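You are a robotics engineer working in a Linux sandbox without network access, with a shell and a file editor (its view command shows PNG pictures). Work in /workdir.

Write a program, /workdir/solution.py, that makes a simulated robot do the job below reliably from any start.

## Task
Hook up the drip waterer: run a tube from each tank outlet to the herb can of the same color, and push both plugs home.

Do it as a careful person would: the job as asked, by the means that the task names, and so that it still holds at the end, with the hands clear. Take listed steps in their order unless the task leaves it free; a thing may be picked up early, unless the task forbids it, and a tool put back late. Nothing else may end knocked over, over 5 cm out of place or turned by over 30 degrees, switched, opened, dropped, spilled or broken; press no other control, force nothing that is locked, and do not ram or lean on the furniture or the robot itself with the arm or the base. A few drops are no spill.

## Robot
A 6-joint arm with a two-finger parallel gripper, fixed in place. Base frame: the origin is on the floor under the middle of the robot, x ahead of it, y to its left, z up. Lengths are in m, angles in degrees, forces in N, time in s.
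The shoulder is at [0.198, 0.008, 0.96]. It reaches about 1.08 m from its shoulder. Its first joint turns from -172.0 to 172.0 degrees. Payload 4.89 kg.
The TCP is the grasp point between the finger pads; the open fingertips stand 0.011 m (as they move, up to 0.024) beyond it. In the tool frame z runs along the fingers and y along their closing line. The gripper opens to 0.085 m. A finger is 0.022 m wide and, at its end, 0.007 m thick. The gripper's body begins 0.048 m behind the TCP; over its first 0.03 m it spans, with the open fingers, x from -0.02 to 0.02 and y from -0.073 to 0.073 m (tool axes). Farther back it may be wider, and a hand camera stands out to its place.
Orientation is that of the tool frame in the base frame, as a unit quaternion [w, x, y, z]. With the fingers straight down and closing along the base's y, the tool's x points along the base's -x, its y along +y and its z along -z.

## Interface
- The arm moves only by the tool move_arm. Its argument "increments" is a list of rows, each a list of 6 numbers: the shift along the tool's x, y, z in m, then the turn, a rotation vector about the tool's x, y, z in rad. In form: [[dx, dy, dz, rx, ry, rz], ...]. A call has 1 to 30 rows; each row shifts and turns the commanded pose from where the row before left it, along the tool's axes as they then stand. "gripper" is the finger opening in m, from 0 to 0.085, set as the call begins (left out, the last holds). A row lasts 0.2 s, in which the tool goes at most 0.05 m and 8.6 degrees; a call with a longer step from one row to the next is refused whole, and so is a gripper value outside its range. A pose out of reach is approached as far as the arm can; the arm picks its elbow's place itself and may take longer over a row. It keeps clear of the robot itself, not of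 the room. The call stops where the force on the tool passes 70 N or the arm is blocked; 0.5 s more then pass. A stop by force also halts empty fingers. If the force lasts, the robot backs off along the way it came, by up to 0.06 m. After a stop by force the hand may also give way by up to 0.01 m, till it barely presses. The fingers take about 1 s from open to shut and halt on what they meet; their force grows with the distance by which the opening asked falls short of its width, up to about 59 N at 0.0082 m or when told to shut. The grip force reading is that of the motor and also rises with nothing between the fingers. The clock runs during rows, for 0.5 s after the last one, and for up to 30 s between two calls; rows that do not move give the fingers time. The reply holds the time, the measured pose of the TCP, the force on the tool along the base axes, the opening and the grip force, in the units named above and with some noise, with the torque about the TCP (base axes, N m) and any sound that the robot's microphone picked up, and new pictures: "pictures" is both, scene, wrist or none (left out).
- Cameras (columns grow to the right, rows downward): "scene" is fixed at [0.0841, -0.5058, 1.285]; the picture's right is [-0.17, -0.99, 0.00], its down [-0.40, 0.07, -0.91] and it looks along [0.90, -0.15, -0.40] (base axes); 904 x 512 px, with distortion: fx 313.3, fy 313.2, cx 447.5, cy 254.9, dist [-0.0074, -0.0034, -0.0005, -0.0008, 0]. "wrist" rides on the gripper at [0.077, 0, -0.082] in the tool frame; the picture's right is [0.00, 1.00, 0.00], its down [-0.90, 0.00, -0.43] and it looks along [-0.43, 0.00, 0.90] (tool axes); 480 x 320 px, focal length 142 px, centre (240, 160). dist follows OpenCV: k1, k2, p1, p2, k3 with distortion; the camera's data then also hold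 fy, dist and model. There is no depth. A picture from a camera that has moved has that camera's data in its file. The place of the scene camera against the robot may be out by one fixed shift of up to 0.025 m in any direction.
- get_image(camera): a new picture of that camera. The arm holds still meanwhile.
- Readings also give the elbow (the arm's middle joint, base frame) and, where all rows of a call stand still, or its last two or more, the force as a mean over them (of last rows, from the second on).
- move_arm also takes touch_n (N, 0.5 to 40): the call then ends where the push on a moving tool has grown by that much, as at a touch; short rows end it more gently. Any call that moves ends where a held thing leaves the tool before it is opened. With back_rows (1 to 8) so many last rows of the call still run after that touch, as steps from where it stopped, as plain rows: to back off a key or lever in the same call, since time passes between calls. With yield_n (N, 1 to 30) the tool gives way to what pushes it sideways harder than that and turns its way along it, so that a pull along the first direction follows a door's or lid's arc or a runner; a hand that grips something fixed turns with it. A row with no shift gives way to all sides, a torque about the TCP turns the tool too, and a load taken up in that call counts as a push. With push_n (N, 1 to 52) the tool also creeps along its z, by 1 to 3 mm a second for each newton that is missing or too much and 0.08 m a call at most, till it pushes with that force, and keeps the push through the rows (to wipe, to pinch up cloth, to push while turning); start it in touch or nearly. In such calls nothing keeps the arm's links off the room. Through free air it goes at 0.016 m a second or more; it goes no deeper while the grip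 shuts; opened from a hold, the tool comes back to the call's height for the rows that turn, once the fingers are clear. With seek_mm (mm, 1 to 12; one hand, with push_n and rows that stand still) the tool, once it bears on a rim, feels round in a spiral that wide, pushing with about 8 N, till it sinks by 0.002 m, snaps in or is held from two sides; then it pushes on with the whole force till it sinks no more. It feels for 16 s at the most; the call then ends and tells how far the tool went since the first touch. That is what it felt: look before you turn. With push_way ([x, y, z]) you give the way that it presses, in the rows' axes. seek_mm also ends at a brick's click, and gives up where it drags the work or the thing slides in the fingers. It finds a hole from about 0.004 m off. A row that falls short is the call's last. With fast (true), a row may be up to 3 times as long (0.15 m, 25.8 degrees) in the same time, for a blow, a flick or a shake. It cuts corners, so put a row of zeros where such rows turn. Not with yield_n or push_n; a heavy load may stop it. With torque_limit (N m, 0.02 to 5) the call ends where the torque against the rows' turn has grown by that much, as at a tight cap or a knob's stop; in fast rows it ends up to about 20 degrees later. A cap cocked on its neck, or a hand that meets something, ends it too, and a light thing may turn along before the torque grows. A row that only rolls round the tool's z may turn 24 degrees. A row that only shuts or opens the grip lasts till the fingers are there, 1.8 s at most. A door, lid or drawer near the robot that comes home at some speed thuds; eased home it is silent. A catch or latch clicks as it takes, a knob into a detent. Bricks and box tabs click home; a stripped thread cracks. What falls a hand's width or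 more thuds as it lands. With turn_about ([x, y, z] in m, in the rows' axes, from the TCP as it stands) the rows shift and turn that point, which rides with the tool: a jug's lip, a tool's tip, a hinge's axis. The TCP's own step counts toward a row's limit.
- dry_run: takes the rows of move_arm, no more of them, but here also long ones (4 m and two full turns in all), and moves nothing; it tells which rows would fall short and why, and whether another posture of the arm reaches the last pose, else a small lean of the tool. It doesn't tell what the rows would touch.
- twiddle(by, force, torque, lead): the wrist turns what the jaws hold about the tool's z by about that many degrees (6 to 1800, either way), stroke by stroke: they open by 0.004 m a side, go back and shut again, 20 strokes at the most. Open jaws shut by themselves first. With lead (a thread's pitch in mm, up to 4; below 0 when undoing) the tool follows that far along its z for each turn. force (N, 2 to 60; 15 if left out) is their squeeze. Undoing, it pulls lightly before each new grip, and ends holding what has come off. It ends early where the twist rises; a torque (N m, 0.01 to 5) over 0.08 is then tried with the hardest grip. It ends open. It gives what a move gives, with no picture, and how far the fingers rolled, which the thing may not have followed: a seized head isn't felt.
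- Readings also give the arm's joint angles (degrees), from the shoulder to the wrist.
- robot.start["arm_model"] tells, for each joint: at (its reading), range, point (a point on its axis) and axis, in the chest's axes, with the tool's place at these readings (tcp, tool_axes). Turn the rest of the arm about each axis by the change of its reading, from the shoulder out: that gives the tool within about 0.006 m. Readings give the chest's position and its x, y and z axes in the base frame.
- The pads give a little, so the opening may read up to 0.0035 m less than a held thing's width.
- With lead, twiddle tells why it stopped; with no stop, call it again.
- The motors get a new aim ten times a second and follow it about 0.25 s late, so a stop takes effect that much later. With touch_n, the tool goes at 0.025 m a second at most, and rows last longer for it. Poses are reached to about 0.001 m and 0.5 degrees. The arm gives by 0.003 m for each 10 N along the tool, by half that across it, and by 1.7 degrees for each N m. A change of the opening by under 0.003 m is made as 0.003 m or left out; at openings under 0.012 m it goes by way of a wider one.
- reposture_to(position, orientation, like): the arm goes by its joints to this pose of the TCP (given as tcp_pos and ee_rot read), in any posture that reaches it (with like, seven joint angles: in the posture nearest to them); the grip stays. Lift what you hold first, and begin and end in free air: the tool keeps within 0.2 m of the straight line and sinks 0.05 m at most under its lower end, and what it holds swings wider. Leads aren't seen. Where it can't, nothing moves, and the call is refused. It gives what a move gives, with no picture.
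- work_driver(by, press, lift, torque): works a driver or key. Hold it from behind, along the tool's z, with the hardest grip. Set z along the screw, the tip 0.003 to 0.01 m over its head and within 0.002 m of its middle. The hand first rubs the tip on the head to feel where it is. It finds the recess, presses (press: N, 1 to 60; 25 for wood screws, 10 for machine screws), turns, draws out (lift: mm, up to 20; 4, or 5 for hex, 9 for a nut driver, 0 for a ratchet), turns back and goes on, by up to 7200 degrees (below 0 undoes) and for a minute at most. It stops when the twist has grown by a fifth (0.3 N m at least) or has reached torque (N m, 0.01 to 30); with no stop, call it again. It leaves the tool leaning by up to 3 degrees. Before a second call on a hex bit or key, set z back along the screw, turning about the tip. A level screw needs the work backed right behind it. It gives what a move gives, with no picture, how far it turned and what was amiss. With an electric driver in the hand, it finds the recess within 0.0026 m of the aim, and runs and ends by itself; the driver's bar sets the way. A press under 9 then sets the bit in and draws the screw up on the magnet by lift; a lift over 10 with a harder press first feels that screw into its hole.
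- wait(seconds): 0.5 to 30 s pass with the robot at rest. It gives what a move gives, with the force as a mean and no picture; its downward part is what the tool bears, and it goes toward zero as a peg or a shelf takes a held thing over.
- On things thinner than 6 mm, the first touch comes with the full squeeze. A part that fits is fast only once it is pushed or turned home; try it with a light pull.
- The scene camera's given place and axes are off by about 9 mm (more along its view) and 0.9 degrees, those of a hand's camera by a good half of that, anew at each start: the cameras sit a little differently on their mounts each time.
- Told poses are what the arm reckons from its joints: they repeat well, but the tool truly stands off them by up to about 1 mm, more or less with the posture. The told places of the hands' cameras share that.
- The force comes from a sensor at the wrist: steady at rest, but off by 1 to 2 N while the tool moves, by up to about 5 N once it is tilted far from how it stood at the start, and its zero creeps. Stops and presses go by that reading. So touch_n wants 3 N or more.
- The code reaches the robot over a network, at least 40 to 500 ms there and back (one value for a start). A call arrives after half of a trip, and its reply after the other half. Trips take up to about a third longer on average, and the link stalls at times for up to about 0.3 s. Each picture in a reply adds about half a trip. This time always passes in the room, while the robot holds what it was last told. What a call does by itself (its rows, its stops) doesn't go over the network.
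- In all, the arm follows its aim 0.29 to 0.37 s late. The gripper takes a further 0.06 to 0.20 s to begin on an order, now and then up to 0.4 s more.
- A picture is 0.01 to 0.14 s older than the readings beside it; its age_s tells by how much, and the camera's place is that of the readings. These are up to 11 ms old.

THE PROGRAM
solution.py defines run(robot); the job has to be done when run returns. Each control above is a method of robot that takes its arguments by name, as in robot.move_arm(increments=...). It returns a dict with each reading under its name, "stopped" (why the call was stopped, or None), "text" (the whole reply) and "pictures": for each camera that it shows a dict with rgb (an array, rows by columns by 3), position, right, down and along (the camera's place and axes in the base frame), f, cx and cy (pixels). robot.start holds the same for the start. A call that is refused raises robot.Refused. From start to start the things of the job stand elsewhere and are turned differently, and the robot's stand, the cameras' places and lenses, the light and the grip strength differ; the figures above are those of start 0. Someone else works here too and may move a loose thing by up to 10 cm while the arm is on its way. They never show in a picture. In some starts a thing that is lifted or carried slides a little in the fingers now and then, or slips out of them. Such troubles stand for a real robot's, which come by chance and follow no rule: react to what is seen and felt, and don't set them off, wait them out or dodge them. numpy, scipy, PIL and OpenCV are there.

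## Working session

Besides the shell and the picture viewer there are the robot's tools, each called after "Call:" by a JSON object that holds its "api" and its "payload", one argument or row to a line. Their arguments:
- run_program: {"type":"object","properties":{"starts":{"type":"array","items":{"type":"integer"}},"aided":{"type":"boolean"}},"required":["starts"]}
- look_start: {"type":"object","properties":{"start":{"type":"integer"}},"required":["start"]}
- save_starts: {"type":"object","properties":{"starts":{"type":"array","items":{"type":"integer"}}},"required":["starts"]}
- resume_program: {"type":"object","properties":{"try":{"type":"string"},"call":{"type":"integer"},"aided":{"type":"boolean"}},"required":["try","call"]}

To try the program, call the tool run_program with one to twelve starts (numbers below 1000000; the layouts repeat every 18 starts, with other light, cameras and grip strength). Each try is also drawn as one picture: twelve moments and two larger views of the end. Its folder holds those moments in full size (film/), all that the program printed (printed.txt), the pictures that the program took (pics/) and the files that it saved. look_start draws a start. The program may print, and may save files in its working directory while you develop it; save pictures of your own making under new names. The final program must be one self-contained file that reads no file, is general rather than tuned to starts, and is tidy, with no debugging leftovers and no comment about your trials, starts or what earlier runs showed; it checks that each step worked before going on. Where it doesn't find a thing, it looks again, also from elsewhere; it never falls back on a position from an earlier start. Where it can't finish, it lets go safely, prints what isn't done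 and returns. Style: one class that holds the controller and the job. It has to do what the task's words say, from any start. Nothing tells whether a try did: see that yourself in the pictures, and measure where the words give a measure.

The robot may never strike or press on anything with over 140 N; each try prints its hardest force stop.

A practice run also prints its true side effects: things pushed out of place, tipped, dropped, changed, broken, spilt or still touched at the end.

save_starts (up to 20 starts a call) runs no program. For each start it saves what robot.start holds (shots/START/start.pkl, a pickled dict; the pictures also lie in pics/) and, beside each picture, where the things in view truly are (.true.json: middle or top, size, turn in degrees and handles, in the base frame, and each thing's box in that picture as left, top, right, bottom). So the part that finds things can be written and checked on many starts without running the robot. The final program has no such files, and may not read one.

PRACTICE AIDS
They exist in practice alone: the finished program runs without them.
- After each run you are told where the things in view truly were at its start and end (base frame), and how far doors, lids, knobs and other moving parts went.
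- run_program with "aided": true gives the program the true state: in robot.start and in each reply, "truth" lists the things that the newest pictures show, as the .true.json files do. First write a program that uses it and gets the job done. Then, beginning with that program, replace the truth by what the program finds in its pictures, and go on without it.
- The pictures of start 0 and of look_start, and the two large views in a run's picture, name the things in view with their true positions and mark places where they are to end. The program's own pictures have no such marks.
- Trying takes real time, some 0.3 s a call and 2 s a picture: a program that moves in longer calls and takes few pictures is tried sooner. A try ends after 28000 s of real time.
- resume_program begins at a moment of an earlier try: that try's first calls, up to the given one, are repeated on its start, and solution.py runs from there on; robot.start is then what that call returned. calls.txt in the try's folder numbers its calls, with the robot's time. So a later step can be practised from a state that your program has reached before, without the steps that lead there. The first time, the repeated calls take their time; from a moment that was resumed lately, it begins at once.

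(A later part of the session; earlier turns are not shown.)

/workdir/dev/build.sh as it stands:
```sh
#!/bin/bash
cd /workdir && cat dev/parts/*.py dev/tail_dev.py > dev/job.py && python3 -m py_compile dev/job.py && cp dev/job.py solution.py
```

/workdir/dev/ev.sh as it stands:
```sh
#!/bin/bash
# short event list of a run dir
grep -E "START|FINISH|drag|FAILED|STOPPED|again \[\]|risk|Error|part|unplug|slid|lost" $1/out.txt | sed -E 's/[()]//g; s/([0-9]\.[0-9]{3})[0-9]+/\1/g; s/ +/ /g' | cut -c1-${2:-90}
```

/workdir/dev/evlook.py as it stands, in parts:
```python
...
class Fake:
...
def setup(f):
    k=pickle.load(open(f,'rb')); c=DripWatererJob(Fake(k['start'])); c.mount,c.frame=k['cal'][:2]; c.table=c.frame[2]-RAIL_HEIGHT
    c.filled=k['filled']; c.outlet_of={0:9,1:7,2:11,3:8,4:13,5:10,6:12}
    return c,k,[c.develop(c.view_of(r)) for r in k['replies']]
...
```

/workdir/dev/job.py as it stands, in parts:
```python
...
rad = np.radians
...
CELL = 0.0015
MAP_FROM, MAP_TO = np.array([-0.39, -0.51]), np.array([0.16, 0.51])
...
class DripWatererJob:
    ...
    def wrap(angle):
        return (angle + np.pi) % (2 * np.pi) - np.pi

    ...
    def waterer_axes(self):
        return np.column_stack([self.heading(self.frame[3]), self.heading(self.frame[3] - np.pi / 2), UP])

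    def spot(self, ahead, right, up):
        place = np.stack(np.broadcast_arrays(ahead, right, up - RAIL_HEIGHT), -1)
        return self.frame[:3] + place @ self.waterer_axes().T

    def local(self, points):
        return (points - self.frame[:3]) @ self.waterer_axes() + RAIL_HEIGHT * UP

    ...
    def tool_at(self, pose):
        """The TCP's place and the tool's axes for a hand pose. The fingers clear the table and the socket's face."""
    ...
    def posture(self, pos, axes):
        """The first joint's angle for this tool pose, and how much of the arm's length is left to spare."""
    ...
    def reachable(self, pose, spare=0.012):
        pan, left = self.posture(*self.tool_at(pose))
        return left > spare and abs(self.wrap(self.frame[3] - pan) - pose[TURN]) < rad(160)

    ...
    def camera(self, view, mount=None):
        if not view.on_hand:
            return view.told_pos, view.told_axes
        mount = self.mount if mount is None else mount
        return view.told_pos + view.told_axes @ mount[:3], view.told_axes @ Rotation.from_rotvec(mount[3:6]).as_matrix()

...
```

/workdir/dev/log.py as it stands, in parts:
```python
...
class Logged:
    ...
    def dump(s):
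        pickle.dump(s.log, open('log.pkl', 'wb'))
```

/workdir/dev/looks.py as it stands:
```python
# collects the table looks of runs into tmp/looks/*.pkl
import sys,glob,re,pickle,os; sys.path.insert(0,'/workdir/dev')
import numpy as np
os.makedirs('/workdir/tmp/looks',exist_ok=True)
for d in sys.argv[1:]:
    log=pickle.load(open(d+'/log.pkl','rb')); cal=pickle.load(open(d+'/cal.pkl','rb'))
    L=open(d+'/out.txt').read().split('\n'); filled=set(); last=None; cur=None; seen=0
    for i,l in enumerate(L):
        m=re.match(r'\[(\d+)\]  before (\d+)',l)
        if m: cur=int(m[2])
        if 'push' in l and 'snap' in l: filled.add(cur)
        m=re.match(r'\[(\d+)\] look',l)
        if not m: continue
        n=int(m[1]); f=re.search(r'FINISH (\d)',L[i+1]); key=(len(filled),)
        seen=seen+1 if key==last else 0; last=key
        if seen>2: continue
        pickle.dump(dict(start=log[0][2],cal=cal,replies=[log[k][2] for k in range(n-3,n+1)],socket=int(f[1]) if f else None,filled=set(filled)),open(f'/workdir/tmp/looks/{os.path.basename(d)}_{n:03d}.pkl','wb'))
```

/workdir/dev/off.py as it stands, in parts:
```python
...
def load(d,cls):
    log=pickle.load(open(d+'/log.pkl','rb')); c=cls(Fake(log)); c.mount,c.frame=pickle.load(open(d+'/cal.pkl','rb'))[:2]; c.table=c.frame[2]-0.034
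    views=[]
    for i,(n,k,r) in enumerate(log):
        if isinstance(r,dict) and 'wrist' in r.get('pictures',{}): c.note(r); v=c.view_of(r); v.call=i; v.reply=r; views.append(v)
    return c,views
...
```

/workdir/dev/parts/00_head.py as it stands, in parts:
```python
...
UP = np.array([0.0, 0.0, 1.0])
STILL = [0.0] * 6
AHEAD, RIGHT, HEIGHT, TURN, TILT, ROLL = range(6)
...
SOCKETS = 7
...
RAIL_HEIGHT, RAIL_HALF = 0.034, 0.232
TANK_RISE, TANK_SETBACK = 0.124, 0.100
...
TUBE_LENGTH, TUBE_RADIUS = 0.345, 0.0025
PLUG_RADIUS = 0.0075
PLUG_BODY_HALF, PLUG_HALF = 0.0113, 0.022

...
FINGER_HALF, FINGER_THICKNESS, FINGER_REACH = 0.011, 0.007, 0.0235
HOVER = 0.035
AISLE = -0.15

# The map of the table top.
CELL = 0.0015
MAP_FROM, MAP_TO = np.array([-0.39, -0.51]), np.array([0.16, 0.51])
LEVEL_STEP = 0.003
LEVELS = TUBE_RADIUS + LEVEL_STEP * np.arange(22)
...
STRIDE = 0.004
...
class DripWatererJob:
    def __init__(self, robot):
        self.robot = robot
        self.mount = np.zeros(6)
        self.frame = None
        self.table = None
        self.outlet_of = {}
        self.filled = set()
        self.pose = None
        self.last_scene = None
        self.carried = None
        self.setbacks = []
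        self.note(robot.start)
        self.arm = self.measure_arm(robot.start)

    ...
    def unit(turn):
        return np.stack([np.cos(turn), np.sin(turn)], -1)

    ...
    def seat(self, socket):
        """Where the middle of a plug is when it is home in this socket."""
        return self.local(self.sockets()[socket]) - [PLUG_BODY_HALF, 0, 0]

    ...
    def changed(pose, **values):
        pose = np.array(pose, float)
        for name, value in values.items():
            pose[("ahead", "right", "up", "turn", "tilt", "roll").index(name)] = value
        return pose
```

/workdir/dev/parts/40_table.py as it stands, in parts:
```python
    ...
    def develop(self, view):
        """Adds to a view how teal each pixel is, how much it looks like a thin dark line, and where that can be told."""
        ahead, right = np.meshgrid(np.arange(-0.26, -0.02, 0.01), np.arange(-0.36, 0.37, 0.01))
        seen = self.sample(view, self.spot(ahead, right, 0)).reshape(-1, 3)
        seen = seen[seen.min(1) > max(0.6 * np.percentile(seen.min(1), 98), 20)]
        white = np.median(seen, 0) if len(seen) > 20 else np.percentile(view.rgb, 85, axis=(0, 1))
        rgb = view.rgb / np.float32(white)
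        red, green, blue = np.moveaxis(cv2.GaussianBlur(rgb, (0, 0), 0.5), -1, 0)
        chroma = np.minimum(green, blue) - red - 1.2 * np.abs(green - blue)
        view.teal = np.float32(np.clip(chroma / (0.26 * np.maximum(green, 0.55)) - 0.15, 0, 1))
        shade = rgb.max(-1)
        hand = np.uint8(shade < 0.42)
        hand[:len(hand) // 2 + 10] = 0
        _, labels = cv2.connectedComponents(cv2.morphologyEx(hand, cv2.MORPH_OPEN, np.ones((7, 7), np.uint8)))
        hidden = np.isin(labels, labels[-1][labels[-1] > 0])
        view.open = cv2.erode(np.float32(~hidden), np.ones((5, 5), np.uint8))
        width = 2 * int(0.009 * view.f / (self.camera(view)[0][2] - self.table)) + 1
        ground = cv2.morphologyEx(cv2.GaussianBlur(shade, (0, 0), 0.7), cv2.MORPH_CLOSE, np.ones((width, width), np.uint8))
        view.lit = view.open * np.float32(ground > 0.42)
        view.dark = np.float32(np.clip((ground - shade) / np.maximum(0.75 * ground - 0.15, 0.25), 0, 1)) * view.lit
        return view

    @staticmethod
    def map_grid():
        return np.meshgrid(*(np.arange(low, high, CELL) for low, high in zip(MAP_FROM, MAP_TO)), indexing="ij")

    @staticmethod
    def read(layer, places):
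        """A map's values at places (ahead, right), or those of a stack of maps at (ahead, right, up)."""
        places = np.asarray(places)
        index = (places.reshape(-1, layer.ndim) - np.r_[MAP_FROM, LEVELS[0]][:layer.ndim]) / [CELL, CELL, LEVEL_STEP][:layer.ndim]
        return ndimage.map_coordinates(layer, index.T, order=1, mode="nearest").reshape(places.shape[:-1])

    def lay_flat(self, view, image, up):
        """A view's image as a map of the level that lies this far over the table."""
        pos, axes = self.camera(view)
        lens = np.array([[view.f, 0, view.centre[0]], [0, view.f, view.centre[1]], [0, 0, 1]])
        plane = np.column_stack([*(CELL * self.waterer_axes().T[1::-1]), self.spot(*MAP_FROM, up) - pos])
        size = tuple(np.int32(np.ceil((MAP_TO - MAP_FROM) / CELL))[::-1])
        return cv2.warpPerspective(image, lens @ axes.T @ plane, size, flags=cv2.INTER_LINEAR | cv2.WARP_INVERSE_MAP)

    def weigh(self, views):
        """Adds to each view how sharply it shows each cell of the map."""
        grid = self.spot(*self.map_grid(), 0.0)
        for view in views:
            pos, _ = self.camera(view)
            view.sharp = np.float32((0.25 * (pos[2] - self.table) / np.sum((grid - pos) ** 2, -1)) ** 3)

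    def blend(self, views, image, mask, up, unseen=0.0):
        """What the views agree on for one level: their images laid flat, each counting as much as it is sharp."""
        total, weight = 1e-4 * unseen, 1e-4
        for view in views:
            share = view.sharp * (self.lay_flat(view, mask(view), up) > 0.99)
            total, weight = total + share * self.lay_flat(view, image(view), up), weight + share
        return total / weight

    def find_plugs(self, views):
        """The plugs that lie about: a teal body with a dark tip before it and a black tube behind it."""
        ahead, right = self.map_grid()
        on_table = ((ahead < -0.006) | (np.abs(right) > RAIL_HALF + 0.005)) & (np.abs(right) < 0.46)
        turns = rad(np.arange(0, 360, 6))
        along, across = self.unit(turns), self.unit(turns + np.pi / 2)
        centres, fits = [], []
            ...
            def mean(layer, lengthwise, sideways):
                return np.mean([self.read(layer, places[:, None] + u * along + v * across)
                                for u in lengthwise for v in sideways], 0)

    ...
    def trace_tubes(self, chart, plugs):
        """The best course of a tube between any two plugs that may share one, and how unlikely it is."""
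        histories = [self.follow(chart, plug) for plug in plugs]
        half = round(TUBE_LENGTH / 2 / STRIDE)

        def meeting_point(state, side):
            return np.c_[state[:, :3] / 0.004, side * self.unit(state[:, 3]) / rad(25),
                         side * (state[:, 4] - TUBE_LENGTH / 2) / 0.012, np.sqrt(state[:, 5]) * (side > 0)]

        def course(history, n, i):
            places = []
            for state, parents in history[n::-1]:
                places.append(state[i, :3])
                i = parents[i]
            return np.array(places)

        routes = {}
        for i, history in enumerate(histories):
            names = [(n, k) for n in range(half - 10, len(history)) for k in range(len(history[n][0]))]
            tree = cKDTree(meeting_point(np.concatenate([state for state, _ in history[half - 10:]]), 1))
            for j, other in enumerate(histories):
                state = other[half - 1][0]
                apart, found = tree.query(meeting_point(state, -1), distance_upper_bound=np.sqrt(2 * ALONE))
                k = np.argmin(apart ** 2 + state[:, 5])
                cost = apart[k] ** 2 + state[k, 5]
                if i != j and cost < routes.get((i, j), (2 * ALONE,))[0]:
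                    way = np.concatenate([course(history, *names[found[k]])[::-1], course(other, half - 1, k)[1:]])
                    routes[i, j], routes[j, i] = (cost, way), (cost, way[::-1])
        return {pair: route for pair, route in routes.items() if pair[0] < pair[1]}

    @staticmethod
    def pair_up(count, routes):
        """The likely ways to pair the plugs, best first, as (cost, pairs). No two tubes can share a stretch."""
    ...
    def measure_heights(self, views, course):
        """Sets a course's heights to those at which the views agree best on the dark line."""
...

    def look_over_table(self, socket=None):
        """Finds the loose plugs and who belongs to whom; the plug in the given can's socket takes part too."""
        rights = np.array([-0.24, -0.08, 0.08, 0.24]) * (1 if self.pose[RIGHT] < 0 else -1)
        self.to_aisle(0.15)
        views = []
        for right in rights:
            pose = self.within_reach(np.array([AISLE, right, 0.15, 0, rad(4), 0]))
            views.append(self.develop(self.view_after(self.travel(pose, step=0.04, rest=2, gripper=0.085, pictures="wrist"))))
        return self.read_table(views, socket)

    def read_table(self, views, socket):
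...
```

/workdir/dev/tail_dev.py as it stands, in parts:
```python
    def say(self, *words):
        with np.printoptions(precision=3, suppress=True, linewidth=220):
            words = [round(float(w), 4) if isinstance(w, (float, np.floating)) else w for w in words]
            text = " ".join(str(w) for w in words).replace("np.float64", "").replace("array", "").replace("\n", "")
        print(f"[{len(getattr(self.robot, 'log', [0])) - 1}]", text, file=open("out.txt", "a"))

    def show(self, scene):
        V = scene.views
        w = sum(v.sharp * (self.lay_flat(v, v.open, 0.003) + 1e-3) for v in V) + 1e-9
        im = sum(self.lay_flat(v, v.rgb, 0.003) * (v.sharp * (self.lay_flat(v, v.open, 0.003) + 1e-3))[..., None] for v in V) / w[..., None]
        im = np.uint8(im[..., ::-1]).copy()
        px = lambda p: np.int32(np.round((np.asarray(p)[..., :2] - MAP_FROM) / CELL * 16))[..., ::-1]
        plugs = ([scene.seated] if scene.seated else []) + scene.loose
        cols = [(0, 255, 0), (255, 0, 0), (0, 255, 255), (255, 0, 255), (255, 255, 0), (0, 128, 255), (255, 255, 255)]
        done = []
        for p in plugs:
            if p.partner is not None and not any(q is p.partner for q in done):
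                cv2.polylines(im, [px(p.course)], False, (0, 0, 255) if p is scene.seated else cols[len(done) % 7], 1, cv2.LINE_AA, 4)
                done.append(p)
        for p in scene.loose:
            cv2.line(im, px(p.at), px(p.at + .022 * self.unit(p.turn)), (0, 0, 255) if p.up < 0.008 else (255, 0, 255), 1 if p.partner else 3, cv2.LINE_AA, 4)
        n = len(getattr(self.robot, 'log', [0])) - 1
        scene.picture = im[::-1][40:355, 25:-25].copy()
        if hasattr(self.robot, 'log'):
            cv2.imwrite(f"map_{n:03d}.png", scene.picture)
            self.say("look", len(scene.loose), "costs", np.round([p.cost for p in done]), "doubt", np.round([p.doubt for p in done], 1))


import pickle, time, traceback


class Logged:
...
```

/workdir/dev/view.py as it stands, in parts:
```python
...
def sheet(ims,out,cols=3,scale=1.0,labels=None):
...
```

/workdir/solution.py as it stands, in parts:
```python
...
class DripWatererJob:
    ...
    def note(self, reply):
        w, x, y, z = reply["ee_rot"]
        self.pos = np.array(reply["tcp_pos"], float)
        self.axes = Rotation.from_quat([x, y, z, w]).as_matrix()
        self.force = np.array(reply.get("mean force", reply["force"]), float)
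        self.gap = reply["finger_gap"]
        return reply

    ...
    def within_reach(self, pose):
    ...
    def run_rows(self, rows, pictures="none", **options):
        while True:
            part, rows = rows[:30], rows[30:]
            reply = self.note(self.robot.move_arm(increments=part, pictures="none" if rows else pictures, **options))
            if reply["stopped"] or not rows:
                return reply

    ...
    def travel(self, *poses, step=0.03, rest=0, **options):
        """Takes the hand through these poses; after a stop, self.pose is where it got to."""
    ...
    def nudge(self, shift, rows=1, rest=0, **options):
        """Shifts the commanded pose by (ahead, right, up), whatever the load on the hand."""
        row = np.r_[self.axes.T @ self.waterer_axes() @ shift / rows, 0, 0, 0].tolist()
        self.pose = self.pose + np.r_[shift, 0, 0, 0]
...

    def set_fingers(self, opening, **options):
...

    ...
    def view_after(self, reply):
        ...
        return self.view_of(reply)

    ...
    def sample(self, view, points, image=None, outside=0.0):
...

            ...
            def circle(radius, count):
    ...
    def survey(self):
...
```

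View /workdir/tmp/v.png

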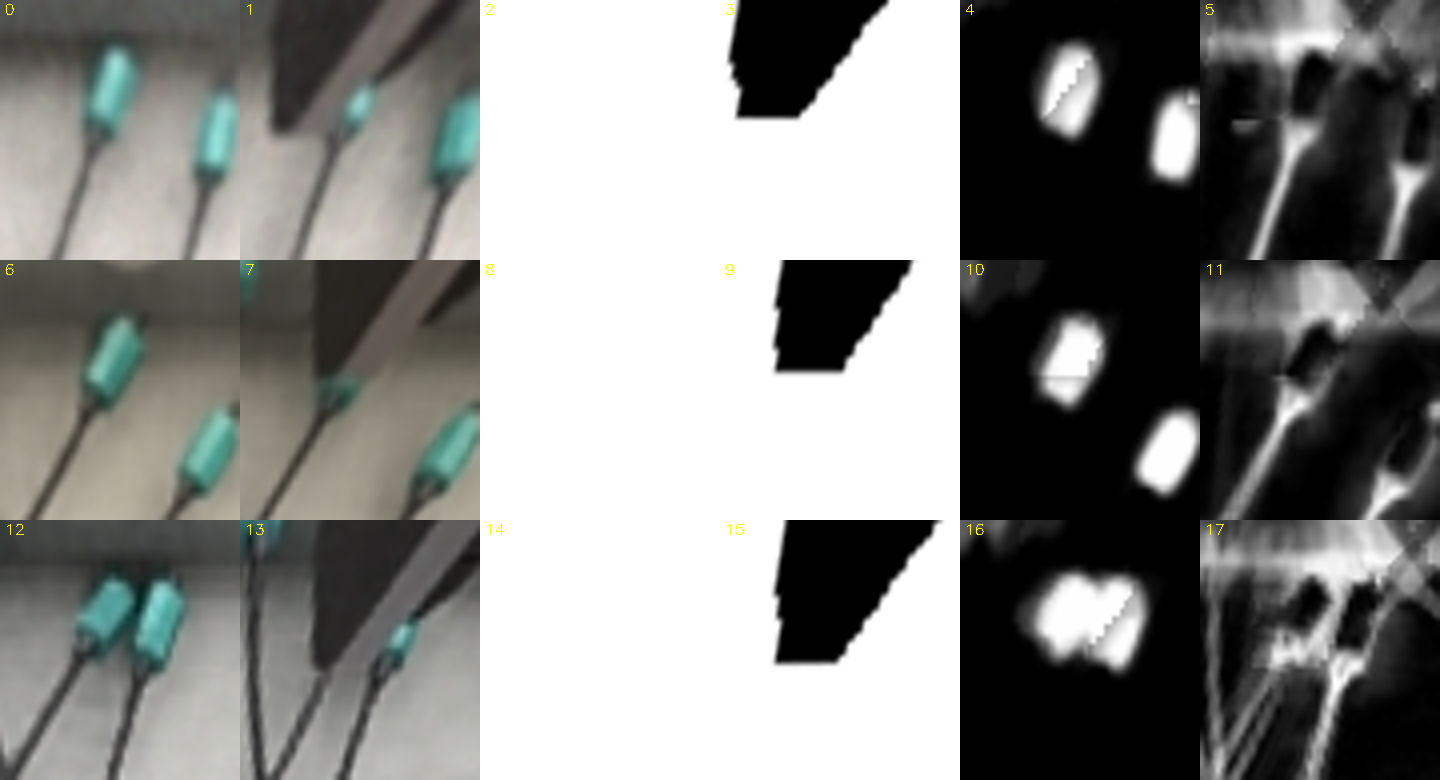

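```bash
cd /workdir; python3 - <<'EOF'
p='/workdir/dev/parts/40_table.py'; s=open(p).read()
a=s.index("        width = 2 * int(0.009"); b=s.index("        view.lit = view.open")
s=s[:a]+"""        flat = cv2.GaussianBlur(self.lay_flat(view, shade, 0.0), (0, 0), 1.0)
        flat = cv2.morphologyEx(flat, cv2.MORPH_CLOSE, np.ones((13, 13), np.uint8))
        ground = cv2.warpPerspective(flat, self.map_to_picture(view, 0.0), shade.shape[::-1])
"""+s[b:]
a=s.index("    def lay_flat("); b=s.index("    def weigh(")
s=s[:a]+'''    def map_to_picture(self, view, up):
        pos, axes = self.camera(view)
        lens = np.array([[view.f, 0, view.centre[0]], [0, view.f, view.centre[1]], [0, 0, 1]])
        return lens @ axes.T @ np.column_stack([*(CELL * self.waterer_axes().T[1::-1]), self.spot(*MAP_FROM, up) - pos])

    def lay_flat(self, view, image, up):
        """A view's image as a map of the level that lies this far over the table."""
        size = tuple(np.int32(np.ceil((MAP_TO - MAP_FROM) / CELL))[::-1])
        return cv2.warpPerspective(image, self.map_to_picture(view, up), size, flags=cv2.INTER_LINEAR | cv2.WARP_INVERSE_MAP)

'''+s[b:]
open(p,'w').write(s)
EOF
dev/build.sh; time python3 dev/evlook.py _017 _03 _05 start12 start17| cut -c1-200
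cat > tmp/hts.py <<'EOF'
import sys; sys.path.insert(0,'/workdir/dev')
from evlook import *
np.set_printoptions(precision=1,suppress=True,linewidth=220)
for f in sys.argv[1:]:
    c,k,V=setup(f'/workdir/tmp/looks/{f}.pkl'); sc=c.read_table(V,k['socket'])
    T=[]
    for p in ([sc.seated] if sc.seated else [])+sc.loose:
        if p.partner and not any(q is p.partner for q in T): T.append(p)
    print(f)
    for p in T:
        cross=[[n for n in range(len(p.course)) if cdist(p.course[n:n+1,:2],q.course[:,:2]).min()<0.003] for q in T if q is not p]
        print(' r=%.2f'%p.at[1],' '.join(('%d'%round(h*1e3))+('*' if any(abs(m-n)<=1 for x in cross for m in x) else '') for n,h in enumerate(p.course[:,2]) if n%3==0))
EOF
python3 tmp/hts.py 011_start12_017 011_start1_017 011_start14_017 011_start0_034
```

```text
010_start3_052 wrong=[([-0.05, -0.04], np.float64(0.92)), ([-0.07, 0.07], np.float64(0.92))]
011_start0_051 none=[[-0.03, 0.07]]
011_start12_103 wrong=[([-0.04, -0.14], np.float64(0.99))]
011_start12_127 wrong=[([-0.02, -0.07], np.float64(0.97))]
011_start12_137 wrong=[([-0.02, -0.07], np.float64(0.94))]
011_start5_017 wrong=[([-0.08, -0.19], np.float64(0.89)), ([-0.09, -0.11], np.float64(0.89))]
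011_start5_034 wrong=[([-0.08, -0.19], np.float64(0.84)), ([-0.09, -0.11], np.float64(0.84))]
011_start5_052 wrong=[([-0.08, -0.19], np.float64(0.74)), ([-0.09, -0.11], np.float64(0.74))]
n 64 dt 4.087707079946995 good 278 wrong 11 none 1
cost [ 9.6 12.5 18.9 29. ] doubt [0.   0.29 0.67 0.94]
level err [[-2.6, -2.2, -0.2, 2.5, 3.8], [-2.7, -2.2, -0.3, 1.7, 2.3], [7.5, 7.5, 7.5, 7.5, 7.5]] other 45 [[-3.7, -1.9, 0.2, 4.8, 5.2], [-3.0, -2.8, -1.7, 1.1, 3.3], [7.5, 7.5, 7.5, 12.5, 17.2], [8.6
011_start12_017
 r=-0.31 6 5 4 3 2 2 2 2 2 2 2 2 3 3 3 4 4 5 5 6 6 7 7 6* 5* 6 6 7 8
 r=-0.26 6 5 4 3 3 3 1 2 2 2 2 3 3 4* 3 2 2 2 2 2 3 2 2 2 2 3 3 5 6
 r=0.18 7 5 5 5 5 4 3* 5 7 7 7* 7 6 5 3 3 2 2 2 2 2 2 2 2 2 3 3 4 4
 r=0.06 7 4 4 3 2 2 2 2 2 2 2 2 2 4* 4 2 2 2 3* 2 2 2 2 2 2 2 2 5 5
 r=-0.13 7 8 7 7 6 5 4 4* 4* 2 2 3* 3 2 2 5 5 5 6 4* 7 8 9 12* 10 8 9 10 9
 r=-0.03 7 9 9 9 11 14 14 13 12* 14 14* 14* 14 14 12 3* 3* 4 4 4* 4 4 5 5 6 8 8 8 7
 r=0.35 6 4 2 1 0 0 2 2 2 2 2 2 2 2 2 2 2 2 2 2 2 2 2 2 2 2 2 5 5
011_start1_017
 r=0.12 3* 4* 4 5 5 5 5 5 6* 6 6 6 6 5 4 5 2 2 2 2 2 2 2 2 2 3 3 4 5
 r=-0.24 6 4 3 3 2 2 2 2 2 2 2 2 2 2 2 2 2 2 3 4 5 5 6 6 6* 6 6 6 8
 r=-0.11 6 5 5 2 2 2 2 2 2 2 2 2 2 2 2 2 2 2 2 2 2 2 2 2 2 2 3 4 5
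 r=-0.29 6 5 2 3 2 2 2 2 2 2 2 2 3 4* 3* 2 2 2 2 2 3 3 2 2 2 2 3 4 5
 r=0.04 7 4 3 3 2 2 2 3 4* 4* 4* 4 5* 4 2 2 2 2 2 2 3 3 4* 3* 2 3 3 5 5
 r=-0.02 6 8 8 10 11 11 11 9 9 8 4* 5* 4* 4* 4 1 2 2 2 2 2 2 3 4 4 5 6 7 7
 r=0.33 6 4 3 3 2 2 2 2 2 2 2 2 2 2 2 2 2 2 2 2 2 2 2 2 2 2 3 4 4
011_start14_017
 r=-0.13 6 5 4 3 3 4 5 5 6 6 5* 4* 4 5 7* 7 7* 7* 8 7 5 5 3 3* 2 2 3 4 4
 r=-0.02 7 7 7 7 6 4* 5 5 4 4 1 2 3* 4 5 7 7* 7 7* 4* 3 2 2 2 2 2 2 4 5
 r=0.06 6 4 3 2 2 2 2 2 2 2 2 2 2 3 2 2 2 2 2 2 2 2 2 2 2 2 3 4 4
 r=0.22 6 4 3 3 2 2 2 2 2 2 2 2 2 2 2 1 2 2 2 2 2 2 2 2 2 2 2 3 4
 r=-0.34 7 5 4 4 3 3 3 3 3 3 2 2 2 2 3 4 4 3 3 3 3 2 2 3 3 3 3 4 5
 r=-0.24 6 5 4 4 4 4 4 4 4 4 5 5 5 5 5 4 2 2 2 2 3 2 2 2 2 3 3 4 5
 r=0.28 6 4 3 3 2 2 2 2 2 2 2 2 2 1 1 2 2 2 2 2 3 3 4 2 2 2 2 6 5
011_start0_034
 r=0.00 32 34 29 26 22 17 17 13 9 6 6* 6* 5 5* 5 11 10 10 9 6 6 5 4 4 4 4 4 5 6
 r=-0.33 6 5 5 2 2 2 2 2 2 2 2 1 2 1 1 1 1 1 2 2 2 2 2 2 2 2 3 4 4
 r=0.26 6 5 4 4 1 2 2 2 2 2 2 2 2 2 2 2 2 2 2 2 2 2 2 3 3 3 3 5 6
 r=0.15 6 4 3 2 2 2 2 2 2 2 2 2 2 2 2 2 2 2 2 2 2 2 2 2 2 3 3 4 5
 r=-0.10 7 4 3 3 2 2 2 2 2 2 2 2 2 2 2 2 2 2 2 2 2 2 2 2 2 3 3 4 5
 r=-0.19 6 5 4 3 2 2 2 2 2 2 2 2 2 2 2 2 2 2 2 2 2 3 3 3 2 3 3 4 5
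 r=0.10 7 5 4 3 3 2 2 2 2 2 2 2 2 2 2 2 4 4* 7 7* 8* 10 11 9 8 7 7 7 7 8
real	2m13.781s
user	4m18.703s
sys	0m1.122s
```

```bash
cd /workdir
python3 - <<'EOF'
import sys; sys.path.insert(0,'/workdir/dev')
from evlook import *
np.set_printoptions(precision=2,suppress=True,linewidth=220)
for s in range(18):
    f=glob.glob(f'/workdir/tmp/looks/*start{s}_017.pkl')[0]; k=pickle.load(open(f,'rb')); c=DripWatererJob(Fake(k['start'])); c.mount,c.frame=k['cal'][:2]
    R=[r for r in np.arange(-.4,.45,.02) if c.reachable(np.r_[-0.05,r,0.22,rad(90),0,0]) or c.reachable(np.r_[-0.05,r,0.22,rad(-90),0,0])]
    print(s,c.local(c.arm.base),round(min(R),2),round(max(R),2), [ (round(np.degrees(c.wrap(c.frame[3]-c.posture(*c.tool_at(np.r_[-.25,r,.01,0,0,0]))[0])))) for r in (-.35,0,.38)])
EOF
```

```text
0 [-0.62 -0.3   0.22] -0.4 0.36 [14, 56, 72]
1 [-0.64 -0.3   0.22] -0.4 0.34 [12, 54, 70]
2 [-0.64  0.    0.22] -0.4 0.44 [-28, 20, 59]
3 [-0.69 -0.15  0.22] -0.4 0.44 [-9, 36, 62]
4 [-0.67 -0.16  0.22] -0.4 0.44 [-8, 38, 64]
5 [-0.64 -0.25  0.22] -0.4 0.4 [5, 50, 69]
6 [-0.69 -0.05  0.22] -0.4 0.44 [-20, 24, 57]
7 [-0.62 -0.35  0.22] -0.4 0.3 [22, 59, 73]
8 [-0.67 -0.15  0.22] -0.4 0.44 [-8, 38, 64]
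9 [-0.69  0.24  0.22] -0.36 0.44 [-43, -13, 35]
10 [-0.67  0.19  0.22] -0.4 0.44 [-41, -8, 41]
11 [-0.67 -0.    0.22] -0.4 0.44 [-25, 19, 56]
12 [-0.69 -0.16  0.22] -0.4 0.44 [-7, 37, 62]
13 [-0.42 -0.61  0.22] -0.4 0.16 [82, 87, 88]
14 [-0.58  0.39  0.22] -0.3 0.44 [-57, -35, 23]
15 [-0.67 -0.2   0.22] -0.4 0.4 [-2, 43, 65]
16 [-0.69 -0.06  0.22] -0.4 0.44 [-19, 26, 58]
17 [-0.64 -0.1   0.22] -0.4 0.44 [-16, 34, 64]
```

```bash
cd /workdir; python3 - <<'EOF'
p='/workdir/dev/parts/40_table.py'; s=open(p).read()
s=s.replace('''        return {pair: route for pair, route in routes.items() if pair[0] < pair[1]}
''','''        stubs = [course(history, half - 10, 0)[::-1] for history in histories]
        return {pair: route for pair, route in routes.items() if pair[0] < pair[1]}, stubs
''')
s=s.replace('''        """The best course of a tube between any two plugs that may share one, and how unlikely it is."""''','''        """For any two plugs that may share a tube, how unlikely that is and its course; for each plug, its tube's start."""''')
a=s.index("    def look_over_table(")
s=s[:a]+'''    @staticmethod
    def lies_higher(one, other):
        """By how much one tube lies over the other, summed over the places where they cross."""
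        apart = cdist(one.line[:, :2], other.line[:, :2])
        zones, count = ndimage.label(apart < 0.006)

        def height(tube, middle, gaps):
            near = slice(max(middle - 9, 0), middle + 10)
            return np.average(tube.line[near, 2], weights=(gaps[near] > 0.006) + 0.05)

        rise = 0.0
        for zone in range(1, count + 1):
            if apart[zones == zone].min() < 0.0035:
                i, j = np.int32(ndimage.center_of_mass(zones == zone))
                rise += height(one, i, apart.min(1)) - height(other, j, apart.min(0))
        return rise

    def same_place(self, plug, other):
        return np.linalg.norm(plug.at - other.at) < 0.005 and abs(self.wrap(plug.turn - other.turn)) < rad(10)

    def read_table(self, views, can):
        """The loose plugs and their tubes. The plug in the given can's socket, if any, takes part too."""
        self.weigh(views)
        loose = self.find_plugs(views)
        seated = [] if can is None else [Rec(at=self.seat(can)[:2], turn=0.0, up=RAIL_HEIGHT)]
        plugs = seated + loose
        chart = np.stack([self.blend(views, lambda view: np.minimum(2.5 * (1 - view.dark) ** 2, 2.5 - 2 * view.teal),
                                     lambda view: view.lit, up, unseen=0.7) for up in LEVELS], -1)
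        routes, stubs = self.trace_tubes(chart, plugs)
        for (i, j), (cost, course) in routes.items():
            if seated and i == 0:
                cost += sum(odds for other, odds in self.strangers if self.same_place(other, plugs[j]))
            else:
                cost += 25 * max(np.linalg.norm(plugs[i].at - plugs[j].at) - 0.05, 0)
            routes[i, j] = cost, course
        ways = self.pair_up(len(plugs), routes)
        total, pairs = ways[0]
        for i, plug in enumerate(plugs):
            plug.partner, plug.course, plug.doubt = None, stubs[i], 1.0
            plug.odds = [(other, min([cost - total for cost, way in ways if (min(i, j), max(i, j)) in way] + [25]))
                         for j, other in enumerate(plugs) if j != i]
        tubes = []
        for i, j in pairs:
            doubt = max([np.exp((total - cost) / 6) for cost, way in ways if (i, j) not in way] + [0])
            course = self.measure_heights(views, routes[i, j][1])
            for one, other, way in ((i, j, course), (j, i, course[::-1])):
                plugs[one].partner, plugs[one].course, plugs[one].doubt = plugs[other], way, doubt
                plugs[one].cost = routes[i, j][0]
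            tubes.append(Rec(ends=[plugs[i], plugs[j]]))
        tubes += [Rec(ends=[plug]) for plug in plugs if plug.partner is None]
        for tube in tubes:
            axes = [[[*(end.at + u * self.unit(end.turn)), end.up] for u in np.arange(0.02, -0.02, -STRIDE)] for end in tube.ends]
            tube.line = np.concatenate([axes[0], tube.ends[0].course] + [axis[::-1] for axis in axes[1:]])
            for end in tube.ends:
                end.tube = tube
        for tube in tubes:
            rises = [(other, self.lies_higher(tube, other)) for other in tubes if other is not tube]
            tube.lies_on = [other for other, rise in rises if rise > 0.0012]
            tube.lies_under = [other for other, rise in rises if rise < -0.0012]
        dark = self.blend(views, lambda view: view.dark, lambda view: view.lit, TUBE_RADIUS + 0.001)
        scene = Rec(loose=loose, seated=(seated or [None])[0], tubes=tubes, dark=dark, views=views)
        self.show(scene)
        return scene

    def sweep(self, stops):
        """Pictures of the table from these stops (ahead, right, up, tilt), beginning on the hand's side."""
        self.to_aisle(0.15)
        views = []
        for ahead, right, up, tilt in stops[::1 if self.pose[RIGHT] < 0 else -1]:
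            pose = self.within_reach(np.array([ahead, right, up, 0, rad(tilt), 0]))
            views.append(self.develop(self.view_after(self.travel(pose, step=0.04, rest=2, gripper=0.016, pictures="wrist"))))
        return views

    def look_over_table(self, can=None):
        """Reads the table top; where a plug or its partner is missing, it looks again from elsewhere."""
        views = self.sweep([(-0.14, -0.29, 0.15, 8), (-0.18, -0.145, 0.15, 2), (-0.14, 0, 0.15, 8), (-0.18, 0.145, 0.15, 2),
                            (-0.14, 0.29, 0.15, 8)])
        scene = self.read_table(views, can)
        if len(scene.loose) < 2 * SOCKETS - len(self.filled) or any(len(tube.ends) < 2 for tube in scene.tubes):
            views += self.sweep([(-0.20, -0.35, 0.13, 0), (-0.15, -0.21, 0.11, 14), (-0.15, -0.07, 0.11, 14),
                                 (-0.15, 0.07, 0.11, 14), (-0.15, 0.21, 0.11, 14), (-0.20, 0.35, 0.13, 0)])
            scene = self.read_table(views, can)
        return scene

    def measure_plug(self, view, middle, pitches):
        """Fits the outline of a plug that points ahead and should be at this place.

        Gives how well it fits, its pitch, and how far it is off across the line of sight, with that direction.
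        """
        ahead, side = self.waterer_axes().T[:2]
        centre = self.spot(*middle)
        eye, _ = self.camera(view)
        distance = np.linalg.norm(centre - eye)
        sight = (centre - eye) / distance
        across = np.cross(side, sight) / np.linalg.norm(np.cross(side, sight))
        side_on = np.cross(sight, across)
        cell = 0.0004
        patch = self.sample(view, centre + np.arange(-75, 76)[:, None, None] * cell * across
                            + np.arange(-45, 46)[None, :, None] * cell * side_on)
        grey = np.median((patch / np.maximum(patch.mean(-1, keepdims=True), 1))[:, np.r_[:20, -20:0]].reshape(-1, 3), 0)
        red, green, blue = np.moveaxis(patch[:, 22:-22] / np.float32(np.clip(grey, 0.85, 1.15)), -1, 0)
        chroma = np.minimum(green, blue) - red - 0.7 * np.abs(green - blue)
        teal = np.clip(chroma / max(np.percentile(chroma[:, 12:-12], 80), 10), 0, 1)
        rim = self.unit(np.arange(16) * np.pi / 8)
        fits = []
        for pitch in pitches:
            axis = ahead * np.cos(pitch) + UP * np.sin(pitch)
            outline = np.zeros((101, 39), np.float32)
            for ends, radius, paint in ((PLUG_BODY, PLUG_RADIUS + 0.0002, 1), ((-0.024, PLUG_BODY[0]), 0.004, 0)):
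                points = (np.array(ends)[:, None, None] * axis + radius * rim @ [side, np.cross(axis, side)]).reshape(-1, 3)
                flat = np.c_[points @ side_on, points @ across] * (distance / (distance + points @ sight))[:, None]
                cv2.fillConvexPoly(outline, cv2.convexHull(np.int32(np.round((flat / cell + [19, 50]) * 16))), paint, shift=4)
            match = cv2.matchTemplate(teal, cv2.GaussianBlur(outline, (0, 0), 1.8), cv2.TM_CCOEFF_NORMED).max(1)
            fits.append((match.max(), pitch, (np.argmax(match) - 25) * cell))
        score, pitch, offset = max(fits)
        return Rec(score=score, pitch=pitch, offset=offset, way=across @ self.waterer_axes())

'''
open(p,'w').write(s)
p='/workdir/dev/parts/00_head.py'; s=open(p).read()
s=s.replace("PLUG_BODY_HALF, PLUG_HALF = 0.0113, 0.022","PLUG_HALF, PLUG_NOSE, PLUG_BODY = 0.022, 0.0113, (-0.0142, 0.0108)")
s=s.replace("PLUG_BODY_HALF","PLUG_NOSE")
s=s.replace("""        self.last_scene = None
        self.carried = None
""","""        self.strangers = []
        self.moves_in_a_row = 0
""")
open(p,'w').write(s)
EOF
cat > dev/parts/50_plan.py <<'EOF'
    # Room for the hand

    @staticmethod
    def hand_points(opening):
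        """Points on the outside of the hand, in the tool's axes."""
        half = opening / 2
        outline = np.array([(FINGER_REACH, -0.011, 0.011, half + FINGER_THICKNESS), (-0.010, -0.011, 0.011, half + 0.014),
                            (-0.028, -0.018, 0.018, half + 0.032), (-0.060, -0.02, 0.02, 0.066), (-0.068, -0.04, 0.095, 0.05),
                            (-0.100, -0.07, 0.095, 0.045), (-0.140, -0.07, 0.06, 0.045), (-0.240, -0.05, 0.05, 0.05)])
        depths = np.r_[np.arange(FINGER_REACH, -0.07, -0.006), np.arange(-0.07, -0.24, -0.015)]
        front, back, side = (np.interp(-depths, -outline[:, 0], outline[:, k])[:, None, None] for k in (1, 2, 3))
        x = front + (back - front) * np.linspace(0, 1, 4)[:, None]
        y = side * np.linspace(-1, 1, 5)
        return np.stack(np.broadcast_arrays(x, y, depths[:, None, None]), -1).reshape(-1, 3)

    def clearance(self, pose, opening, apart_from=None):
        """How far the hand stays from the waterer and from the plugs that are home."""
        pos, axes = self.tool_at(pose)
        points = self.local(pos + self.hand_points(opening) @ axes.T)[:, None]
        boxes = [((0, -RAIL_HALF, 0), (0.1, RAIL_HALF, 0.056)), ((0.012, -0.225, 0), (0.1, 0.225, 0.125)),
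                 ((TANK_SETBACK, -0.24, 0), (0.22, 0.24, 0.2))]
        boxes += [(self.seat(socket) - [0.03, 0.008, 0.008], self.seat(socket) + [0.01, 0.008, 0.008])
                  for socket in self.filled - {apart_from}]
        low, high = np.moveaxis(np.array(boxes, float), 1, 0)
        return np.linalg.norm(np.maximum(np.maximum(low - points, points - high), 0), axis=-1).min()

    def footprint(self, at, turn, inner, outer, lengthwise):
        across = np.linspace(inner, outer, 5)
        return (at + np.linspace(*lengthwise, 9)[:, None, None] * self.unit(turn)
                + np.r_[-across, across][:, None] * self.unit(turn + np.pi / 2)).reshape(-1, 2)

    def from_plugs(self, points, plugs):
        """How far the nearest of these points is from the skin of these plugs."""
        least = 1.0
        for plug in plugs:
            along, across = (np.abs((points - plug.at) @ self.unit(plug.turn + angle)) for angle in (0, np.pi / 2))
            for half, radius in ((PLUG_NOSE + 0.001, PLUG_RADIUS), (PLUG_HALF, 0.0035)):
                outside = np.stack([along - half, across - radius])
                least = min(least, (np.linalg.norm(np.maximum(outside, 0), axis=0) + np.minimum(outside.max(0), 0)).min())
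        return least

    @staticmethod
    def from_tubes(points, tubes):
        """How far the nearest of these points is from the skin of these tubes, seen from above."""
        return min([cdist(points, tube.line[:, :2]).min() - TUBE_RADIUS for tube in tubes] + [1.0])

    def setbacks_at(self, at):
        return sum(np.linalg.norm(at - place) < 0.012 for place in self.setbacks)

    def under_arcs(self, right, other):
        """Whether tubes that are hooked up stand out from the waterer anywhere between these two places."""
        spans = [sorted(self.seat(s)[RIGHT] for s in (can, outlet)) for can, outlet in self.outlet_of.items() if can in self.filled]
        return any(low - 0.06 < max(right, other) and high + 0.06 > min(right, other) for low, high in spans)

    # Choosing what to take and where to put it

    def finger_room(self, scene, plug):
        """The opening with which the fingers best come down beside a plug, and the risk that they meet something."""
        others = [other for other in scene.loose if other is not plug]
        overhead = self.from_tubes(plug.at[None], plug.tube.lies_under) < 0.012
        options = []
        for opening in (0.030, 0.026, 0.022):
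            ground = self.footprint(plug.at, plug.turn, 0.0105, opening / 2 + FINGER_THICKNESS, (-0.017, 0.008))
            room = self.from_plugs(ground, others)
            crossed = self.from_tubes(ground, [tube for tube in scene.tubes if tube is not plug.tube]) < 0.001
            options.append(((0.030 - opening) * 60 + max(0.003 - room, 0) * 700 + 1.5 * crossed + 3 * overhead, opening))
        return min(options)

    def socket_pose(self, socket, tilt, spare=0.015):
        """The hand's pose with a plug home in this socket, rolled as little as the arm's reach allows."""
        for roll in rad(np.array([0, -8, 8, -16, 16, -24, 24])):
            pose = np.r_[self.seat(socket), 0, tilt, roll]
            if self.reachable(pose, spare):
                return pose
        return None

    def plan_grip(self, scene, plug, socket):
        """The least risky way to take a plug off the table so that the hand can bring it to the socket."""
        risk, opening = self.finger_room(scene, plug)
        risk += 2.5 * self.setbacks_at(plug.at) + 150 * (plug.up - PLUG_RADIUS)
        best = Rec(risk=np.inf)
        for tilt in rad(np.array([18, 12, 24, 30, 35])):
            end = self.socket_pose(socket, tilt)
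            for roll in rad(np.array([0, -6, 6])):
                pose = np.r_[plug.at, plug.up, plug.turn, tilt, roll]
                if end is not None and self.reachable(pose) and (room := self.clearance(pose, opening)) > 0.004:
                    cost = risk + abs(tilt - rad(18)) * 3 + abs(roll) * 6 + max(0.012 - room, 0) * 100 + abs(end[ROLL]) * 2
                    if cost < best.risk:
                        best = Rec(plug=plug, socket=socket, pose=pose, opening=opening, risk=cost)
                    break
        return best

    def plan_starts(self, scene):
        """The ways to begin the next tube, best first. The row of cans fills outward from where it was begun and the
        tubes keep their order from left to right, each one's other plug trailing on the free side."""
        done = [socket for socket in self.filled if socket < SOCKETS]
        sockets = [s for s in range(SOCKETS) if s not in done and (not done or s + 1 in done or s - 1 in done)]
        options = []
        for socket in sockets:
            target = self.seat(socket)[RIGHT]
            side = np.sign(socket - np.mean(done)) if done else 0
            for plug in scene.loose:
                other = plug.partner or plug
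                lag = np.clip(other.at[RIGHT] - target, -0.15, 0.15)
                crowding = max(0.085 - (lag * side if done else abs(lag)), 0)
                rest = [p for p in scene.loose if p.tube is not plug.tube]
                on_left = sum(p.at[RIGHT] < (plug.at[RIGHT] + other.at[RIGHT]) / 2 for p in rest) / 2
                out_of_order = abs(on_left - sum(s not in done for s in range(socket)))
                passed = sum((p.at[RIGHT] - target) * (p.at[RIGHT] - plug.at[RIGHT]) < 0 for p in rest)
                covered = sum(abs(p.at[RIGHT] - target) < 0.05 and p.at[AHEAD] > -0.06 for p in rest)
                outer_plug = (other.at[RIGHT] - plug.at[RIGHT]) * (side or np.sign(lag)) < 0
                cost = (crowding * 40 + out_of_order * 1.2 + passed * 0.6 + covered * 0.8 + abs(plug.at[RIGHT] - target) * 4
                        + plug.doubt + outer_plug * 1.5 + 6 * bool(plug.tube.lies_under)
                        + (0 if done else (socket - SOCKETS // 2) ** 2 * 0.25))
                options.append((cost, socket, plug))
        starts = []
        for cost, socket, plug in sorted(options, key=lambda option: option[0])[:12]:
            grip = self.plan_grip(scene, plug, socket)
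            starts.append(Rec(plug=plug, grip=grip, wish=cost, cost=cost + grip.risk))
        return sorted(starts, key=lambda start: start.cost)

    def plan_hold(self, scene, plug, wish):
        """Where to take a plug's tube: as near the wished distance behind the plug as there is room for the fingers."""
        course = plug.course
        others = [tube for tube in scene.tubes if tube is not plug.tube]
        smooth = ndimage.gaussian_filter1d(course, 1.0, axis=0, mode="nearest")
        best = Rec(risk=np.inf)
        for n in range(4, len(course) - 4):
            at, way = smooth[n, :2], smooth[n - 3] - smooth[n + 3]
            up = PLUG_RADIUS - 0.0005 + max(np.median(course[n - 2:n + 3, 2]) - 0.005, 0)
            rest = [Rec(line=course[np.abs(np.arange(len(course)) - n) > 7])]
            for turn in self.wrap(np.arctan2(way[1], way[0]) + np.array([0, np.pi])):
                ground = self.footprint(at, turn, 0.0, TUBE_OPENING / 2 + FINGER_THICKNESS, (-FINGER_HALF, FINGER_HALF))
                risk = (abs(n * STRIDE - wish) * 30 + max(0.004 - self.from_plugs(ground, scene.loose), 0) * 800
                        + min(max(0.004 - self.from_tubes(ground, others + rest), 0) * 700, 4) + abs(turn) * 0.2
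                        + 3 * (1 - self.read(scene.dark, course[n - 1:n + 2, :2]).mean()) * (up < 0.012)
                        + 40 * (up - PLUG_RADIUS) + 2.5 * self.setbacks_at(at))
                pose = np.r_[at + (FINGER_HALF + 0.0045 - PLUG_NOSE) * self.unit(turn), up, turn, 0, 0]
                if risk < best.risk and self.reachable(pose) and self.clearance(pose, TUBE_OPENING) > 0.006:
                    best = Rec(pose=pose, at=at, behind=PLUG_HALF + n * STRIDE, risk=risk)
        return best

    def free_place(self, scene, plug, wish):
        """A place near the wished one where a plug would lie clear of everything and could be taken again."""
        others = [tube for tube in scene.tubes if tube is not plug.tube]
        mates = [end for end in plug.tube.ends if end is not plug]
        options = []
        for shift in np.mgrid[-0.04:0.041:0.02, -0.09:0.091:0.015].reshape(2, -1).T:
            at = np.clip(wish + shift, [-0.18, -0.34], [-0.07, 0.36])
            ground = self.footprint(at, 0.0, 0.0, 0.028, (-0.025, 0.025))
            cost = (np.linalg.norm(at - wish) * 20 + max(0.012 - self.from_tubes(ground, others), 0) * 150
                    + sum(max(0.06 - abs(at[RIGHT] - mate.at[RIGHT]), 0) * 60 for mate in mates)
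                    + 10 * (not self.reachable(np.r_[at, PLUG_RADIUS, 0, rad(18), 0], 0.03)))
            options.append((cost, tuple(at)))
        return np.array(min(options)[1])

    def free_lane(self, scene, tube):
        """Where a tube would lie straight and clear of the others: the place of its plugs' tips and its heading."""
        ahead, right = self.map_grid()
        taken = np.zeros(ahead.shape, bool)
        for other in scene.tubes:
            if other is not tube:
                taken[tuple(np.clip(np.int32((other.line[:, :2] - MAP_FROM) / CELL), 0, np.array(taken.shape) - 1).T)] = True
        taken |= (right < TABLE_LEFT - 0.01) | (right > TABLE_RIGHT) | ((ahead > 0) & (np.abs(right) < RAIL_HALF + 0.02))
        room = ndimage.distance_transform_edt(~taken) * CELL
        back = np.linspace(0, HANG, 15)[:, None, None]
        aside = np.interp(back, [0, 0.05, HANG], [0.045, 0.045, 0.02]) * np.linspace(-1, 1, 7)[:, None]
        now = tube.line[:, :2].mean(0)
        options = []
        for r in np.arange(TABLE_LEFT + 0.05, TABLE_RIGHT - 0.05, 0.01):
            crowded = self.under_arcs(r, r)
            for a in (-0.10,) if crowded else (-0.04, -0.07, -0.10):
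                for turn in rad(np.arange(-30, 31, 10)):
                    ground = np.array([a, r]) - back * self.unit(turn) + aside * self.unit(turn + np.pi / 2)
                    gaps = self.read(room, ground).min(1)
                    cost = (np.mean(np.maximum(0.025 - gaps, 0)) * 100 + max(0.01 - gaps.min(), 0) * 250 + abs(turn) * 0.8
                            + abs(ground[7, 3, RIGHT] - now[RIGHT]) * 1.5 + crowded * 1.0 + abs(a + 0.06) * 8)
                    options.append((cost, a, r, turn))
        for cost, a, r, turn in sorted(options):
            if self.reachable(np.r_[a, r, HANG, turn, 0, 0], 0.02) and self.reachable(np.r_[a, r, PLUG_RADIUS, turn, rad(18), 0], 0.03):
                return Rec(tips=np.array([a, r]), turn=turn, cost=cost)

    def plan_move(self, scene, tubes):
        """The best way to carry one of these tubes, by its bend, to a free lane."""
        best = Rec(cost=np.inf)
        for tube in tubes:
            if len(tube.ends) == 2 and not any(end is scene.seated for end in tube.ends):
                hold = self.plan_hold(scene, tube.ends[0], len(tube.ends[0].course) * STRIDE / 2)
                lane = self.free_lane(scene, tube)
                if lane and (cost := hold.risk + lane.cost + 4 * bool(tube.lies_under)) < best.cost:
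                    best = Rec(tube=tube, hold=hold, lane=lane, cost=cost)
        return best

EOF
cat > dev/parts/60_act.py <<'EOF'
    # Handling plugs and tubes

    def to_aisle(self, up=None):
        """Backs the hand out level from among the tubes, then brings it to this height."""
        back = self.changed(self.pose, ahead=min(self.pose[AHEAD], AISLE))
        self.travel(back, self.changed(back, up=up or back[HEIGHT]))

    def hover_over(self, pose, opening):
        over = self.changed(pose, up=pose[HEIGHT] + HOVER)
        gate = self.within_reach(self.changed(over, ahead=min(over[AHEAD], AISLE)))
        reply = self.travel(self.changed(gate, up=max(self.pose[HEIGHT], gate[HEIGHT])), gate, over, rest=2, gripper=opening,
                            pictures="wrist")
        if reply["stopped"]:
            return None
        view = self.develop(self.view_after(reply))
        self.weigh([view])
        return view

    def lower_to(self, pose, short=0.0025):
        """Lowers the hand till it gets there or touches something; tells whether it came near enough."""
        self.travel(self.changed(pose, up=pose[HEIGHT] + 0.018))
        self.travel(pose, step=0.005, touch_n=7, rest=1)
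        return self.pose[HEIGHT] < pose[HEIGHT] + short

    def let_go(self, opening):
        self.set_fingers(opening)
        self.travel(self.changed(self.pose, up=self.pose[HEIGHT] + HOVER), step=0.015)

    def holds_plug(self):
        return 0.012 < self.gap < 0.017

    def take_plug(self, grip):
        """Picks the plug up, if it still lies where it was seen."""
        plug, pose = grip.plug, grip.pose
        self.say("pick", plug.at, plug.up, np.degrees(pose[3:]), grip.opening, grip.risk)
        view = self.hover_over(pose, grip.opening)
        if view and any(np.linalg.norm(p.at - plug.at) < 0.009 + plug.up - PLUG_RADIUS for p in self.find_plugs([view])):
            if self.lower_to(pose, 0.006):
                self.set_fingers(0.0)
                self.say(" gap", self.gap, self.force)
                if self.holds_plug():
                    self.travel(self.changed(self.pose, up=RAIL_HEIGHT + 0.004), step=0.012, rest=1)
                    if self.holds_plug():
                        return True
            self.let_go(grip.opening)
        self.say("FAILED to take the plug")
        self.setbacks.append(plug.at)
        return False

    def take_tube(self, hold):
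        """Closes the fingers on a tube, if it still lies where it was seen."""
        self.say("hold", hold.pose, hold.behind, hold.risk)
        view = self.hover_over(hold.pose, TUBE_OPENING)
        stretch = hold.at + self.footprint(0, hold.pose[TURN], 0, 0.006, (-0.006, 0.006))
        if view and self.sample(view, self.spot(*stretch.T, hold.pose[HEIGHT] - 0.004)[None], view.dark).max() > 0.4:
            if self.lower_to(hold.pose, 0.004):
                self.set_fingers(0.0)
                self.say(" gap", self.gap)
                if 0.002 < self.gap < 0.0075:
                    return True
            self.let_go(TUBE_OPENING)
        self.say("FAILED to take the tube")
        self.setbacks.append(hold.at)
        return False

    def carry_to(self, socket):
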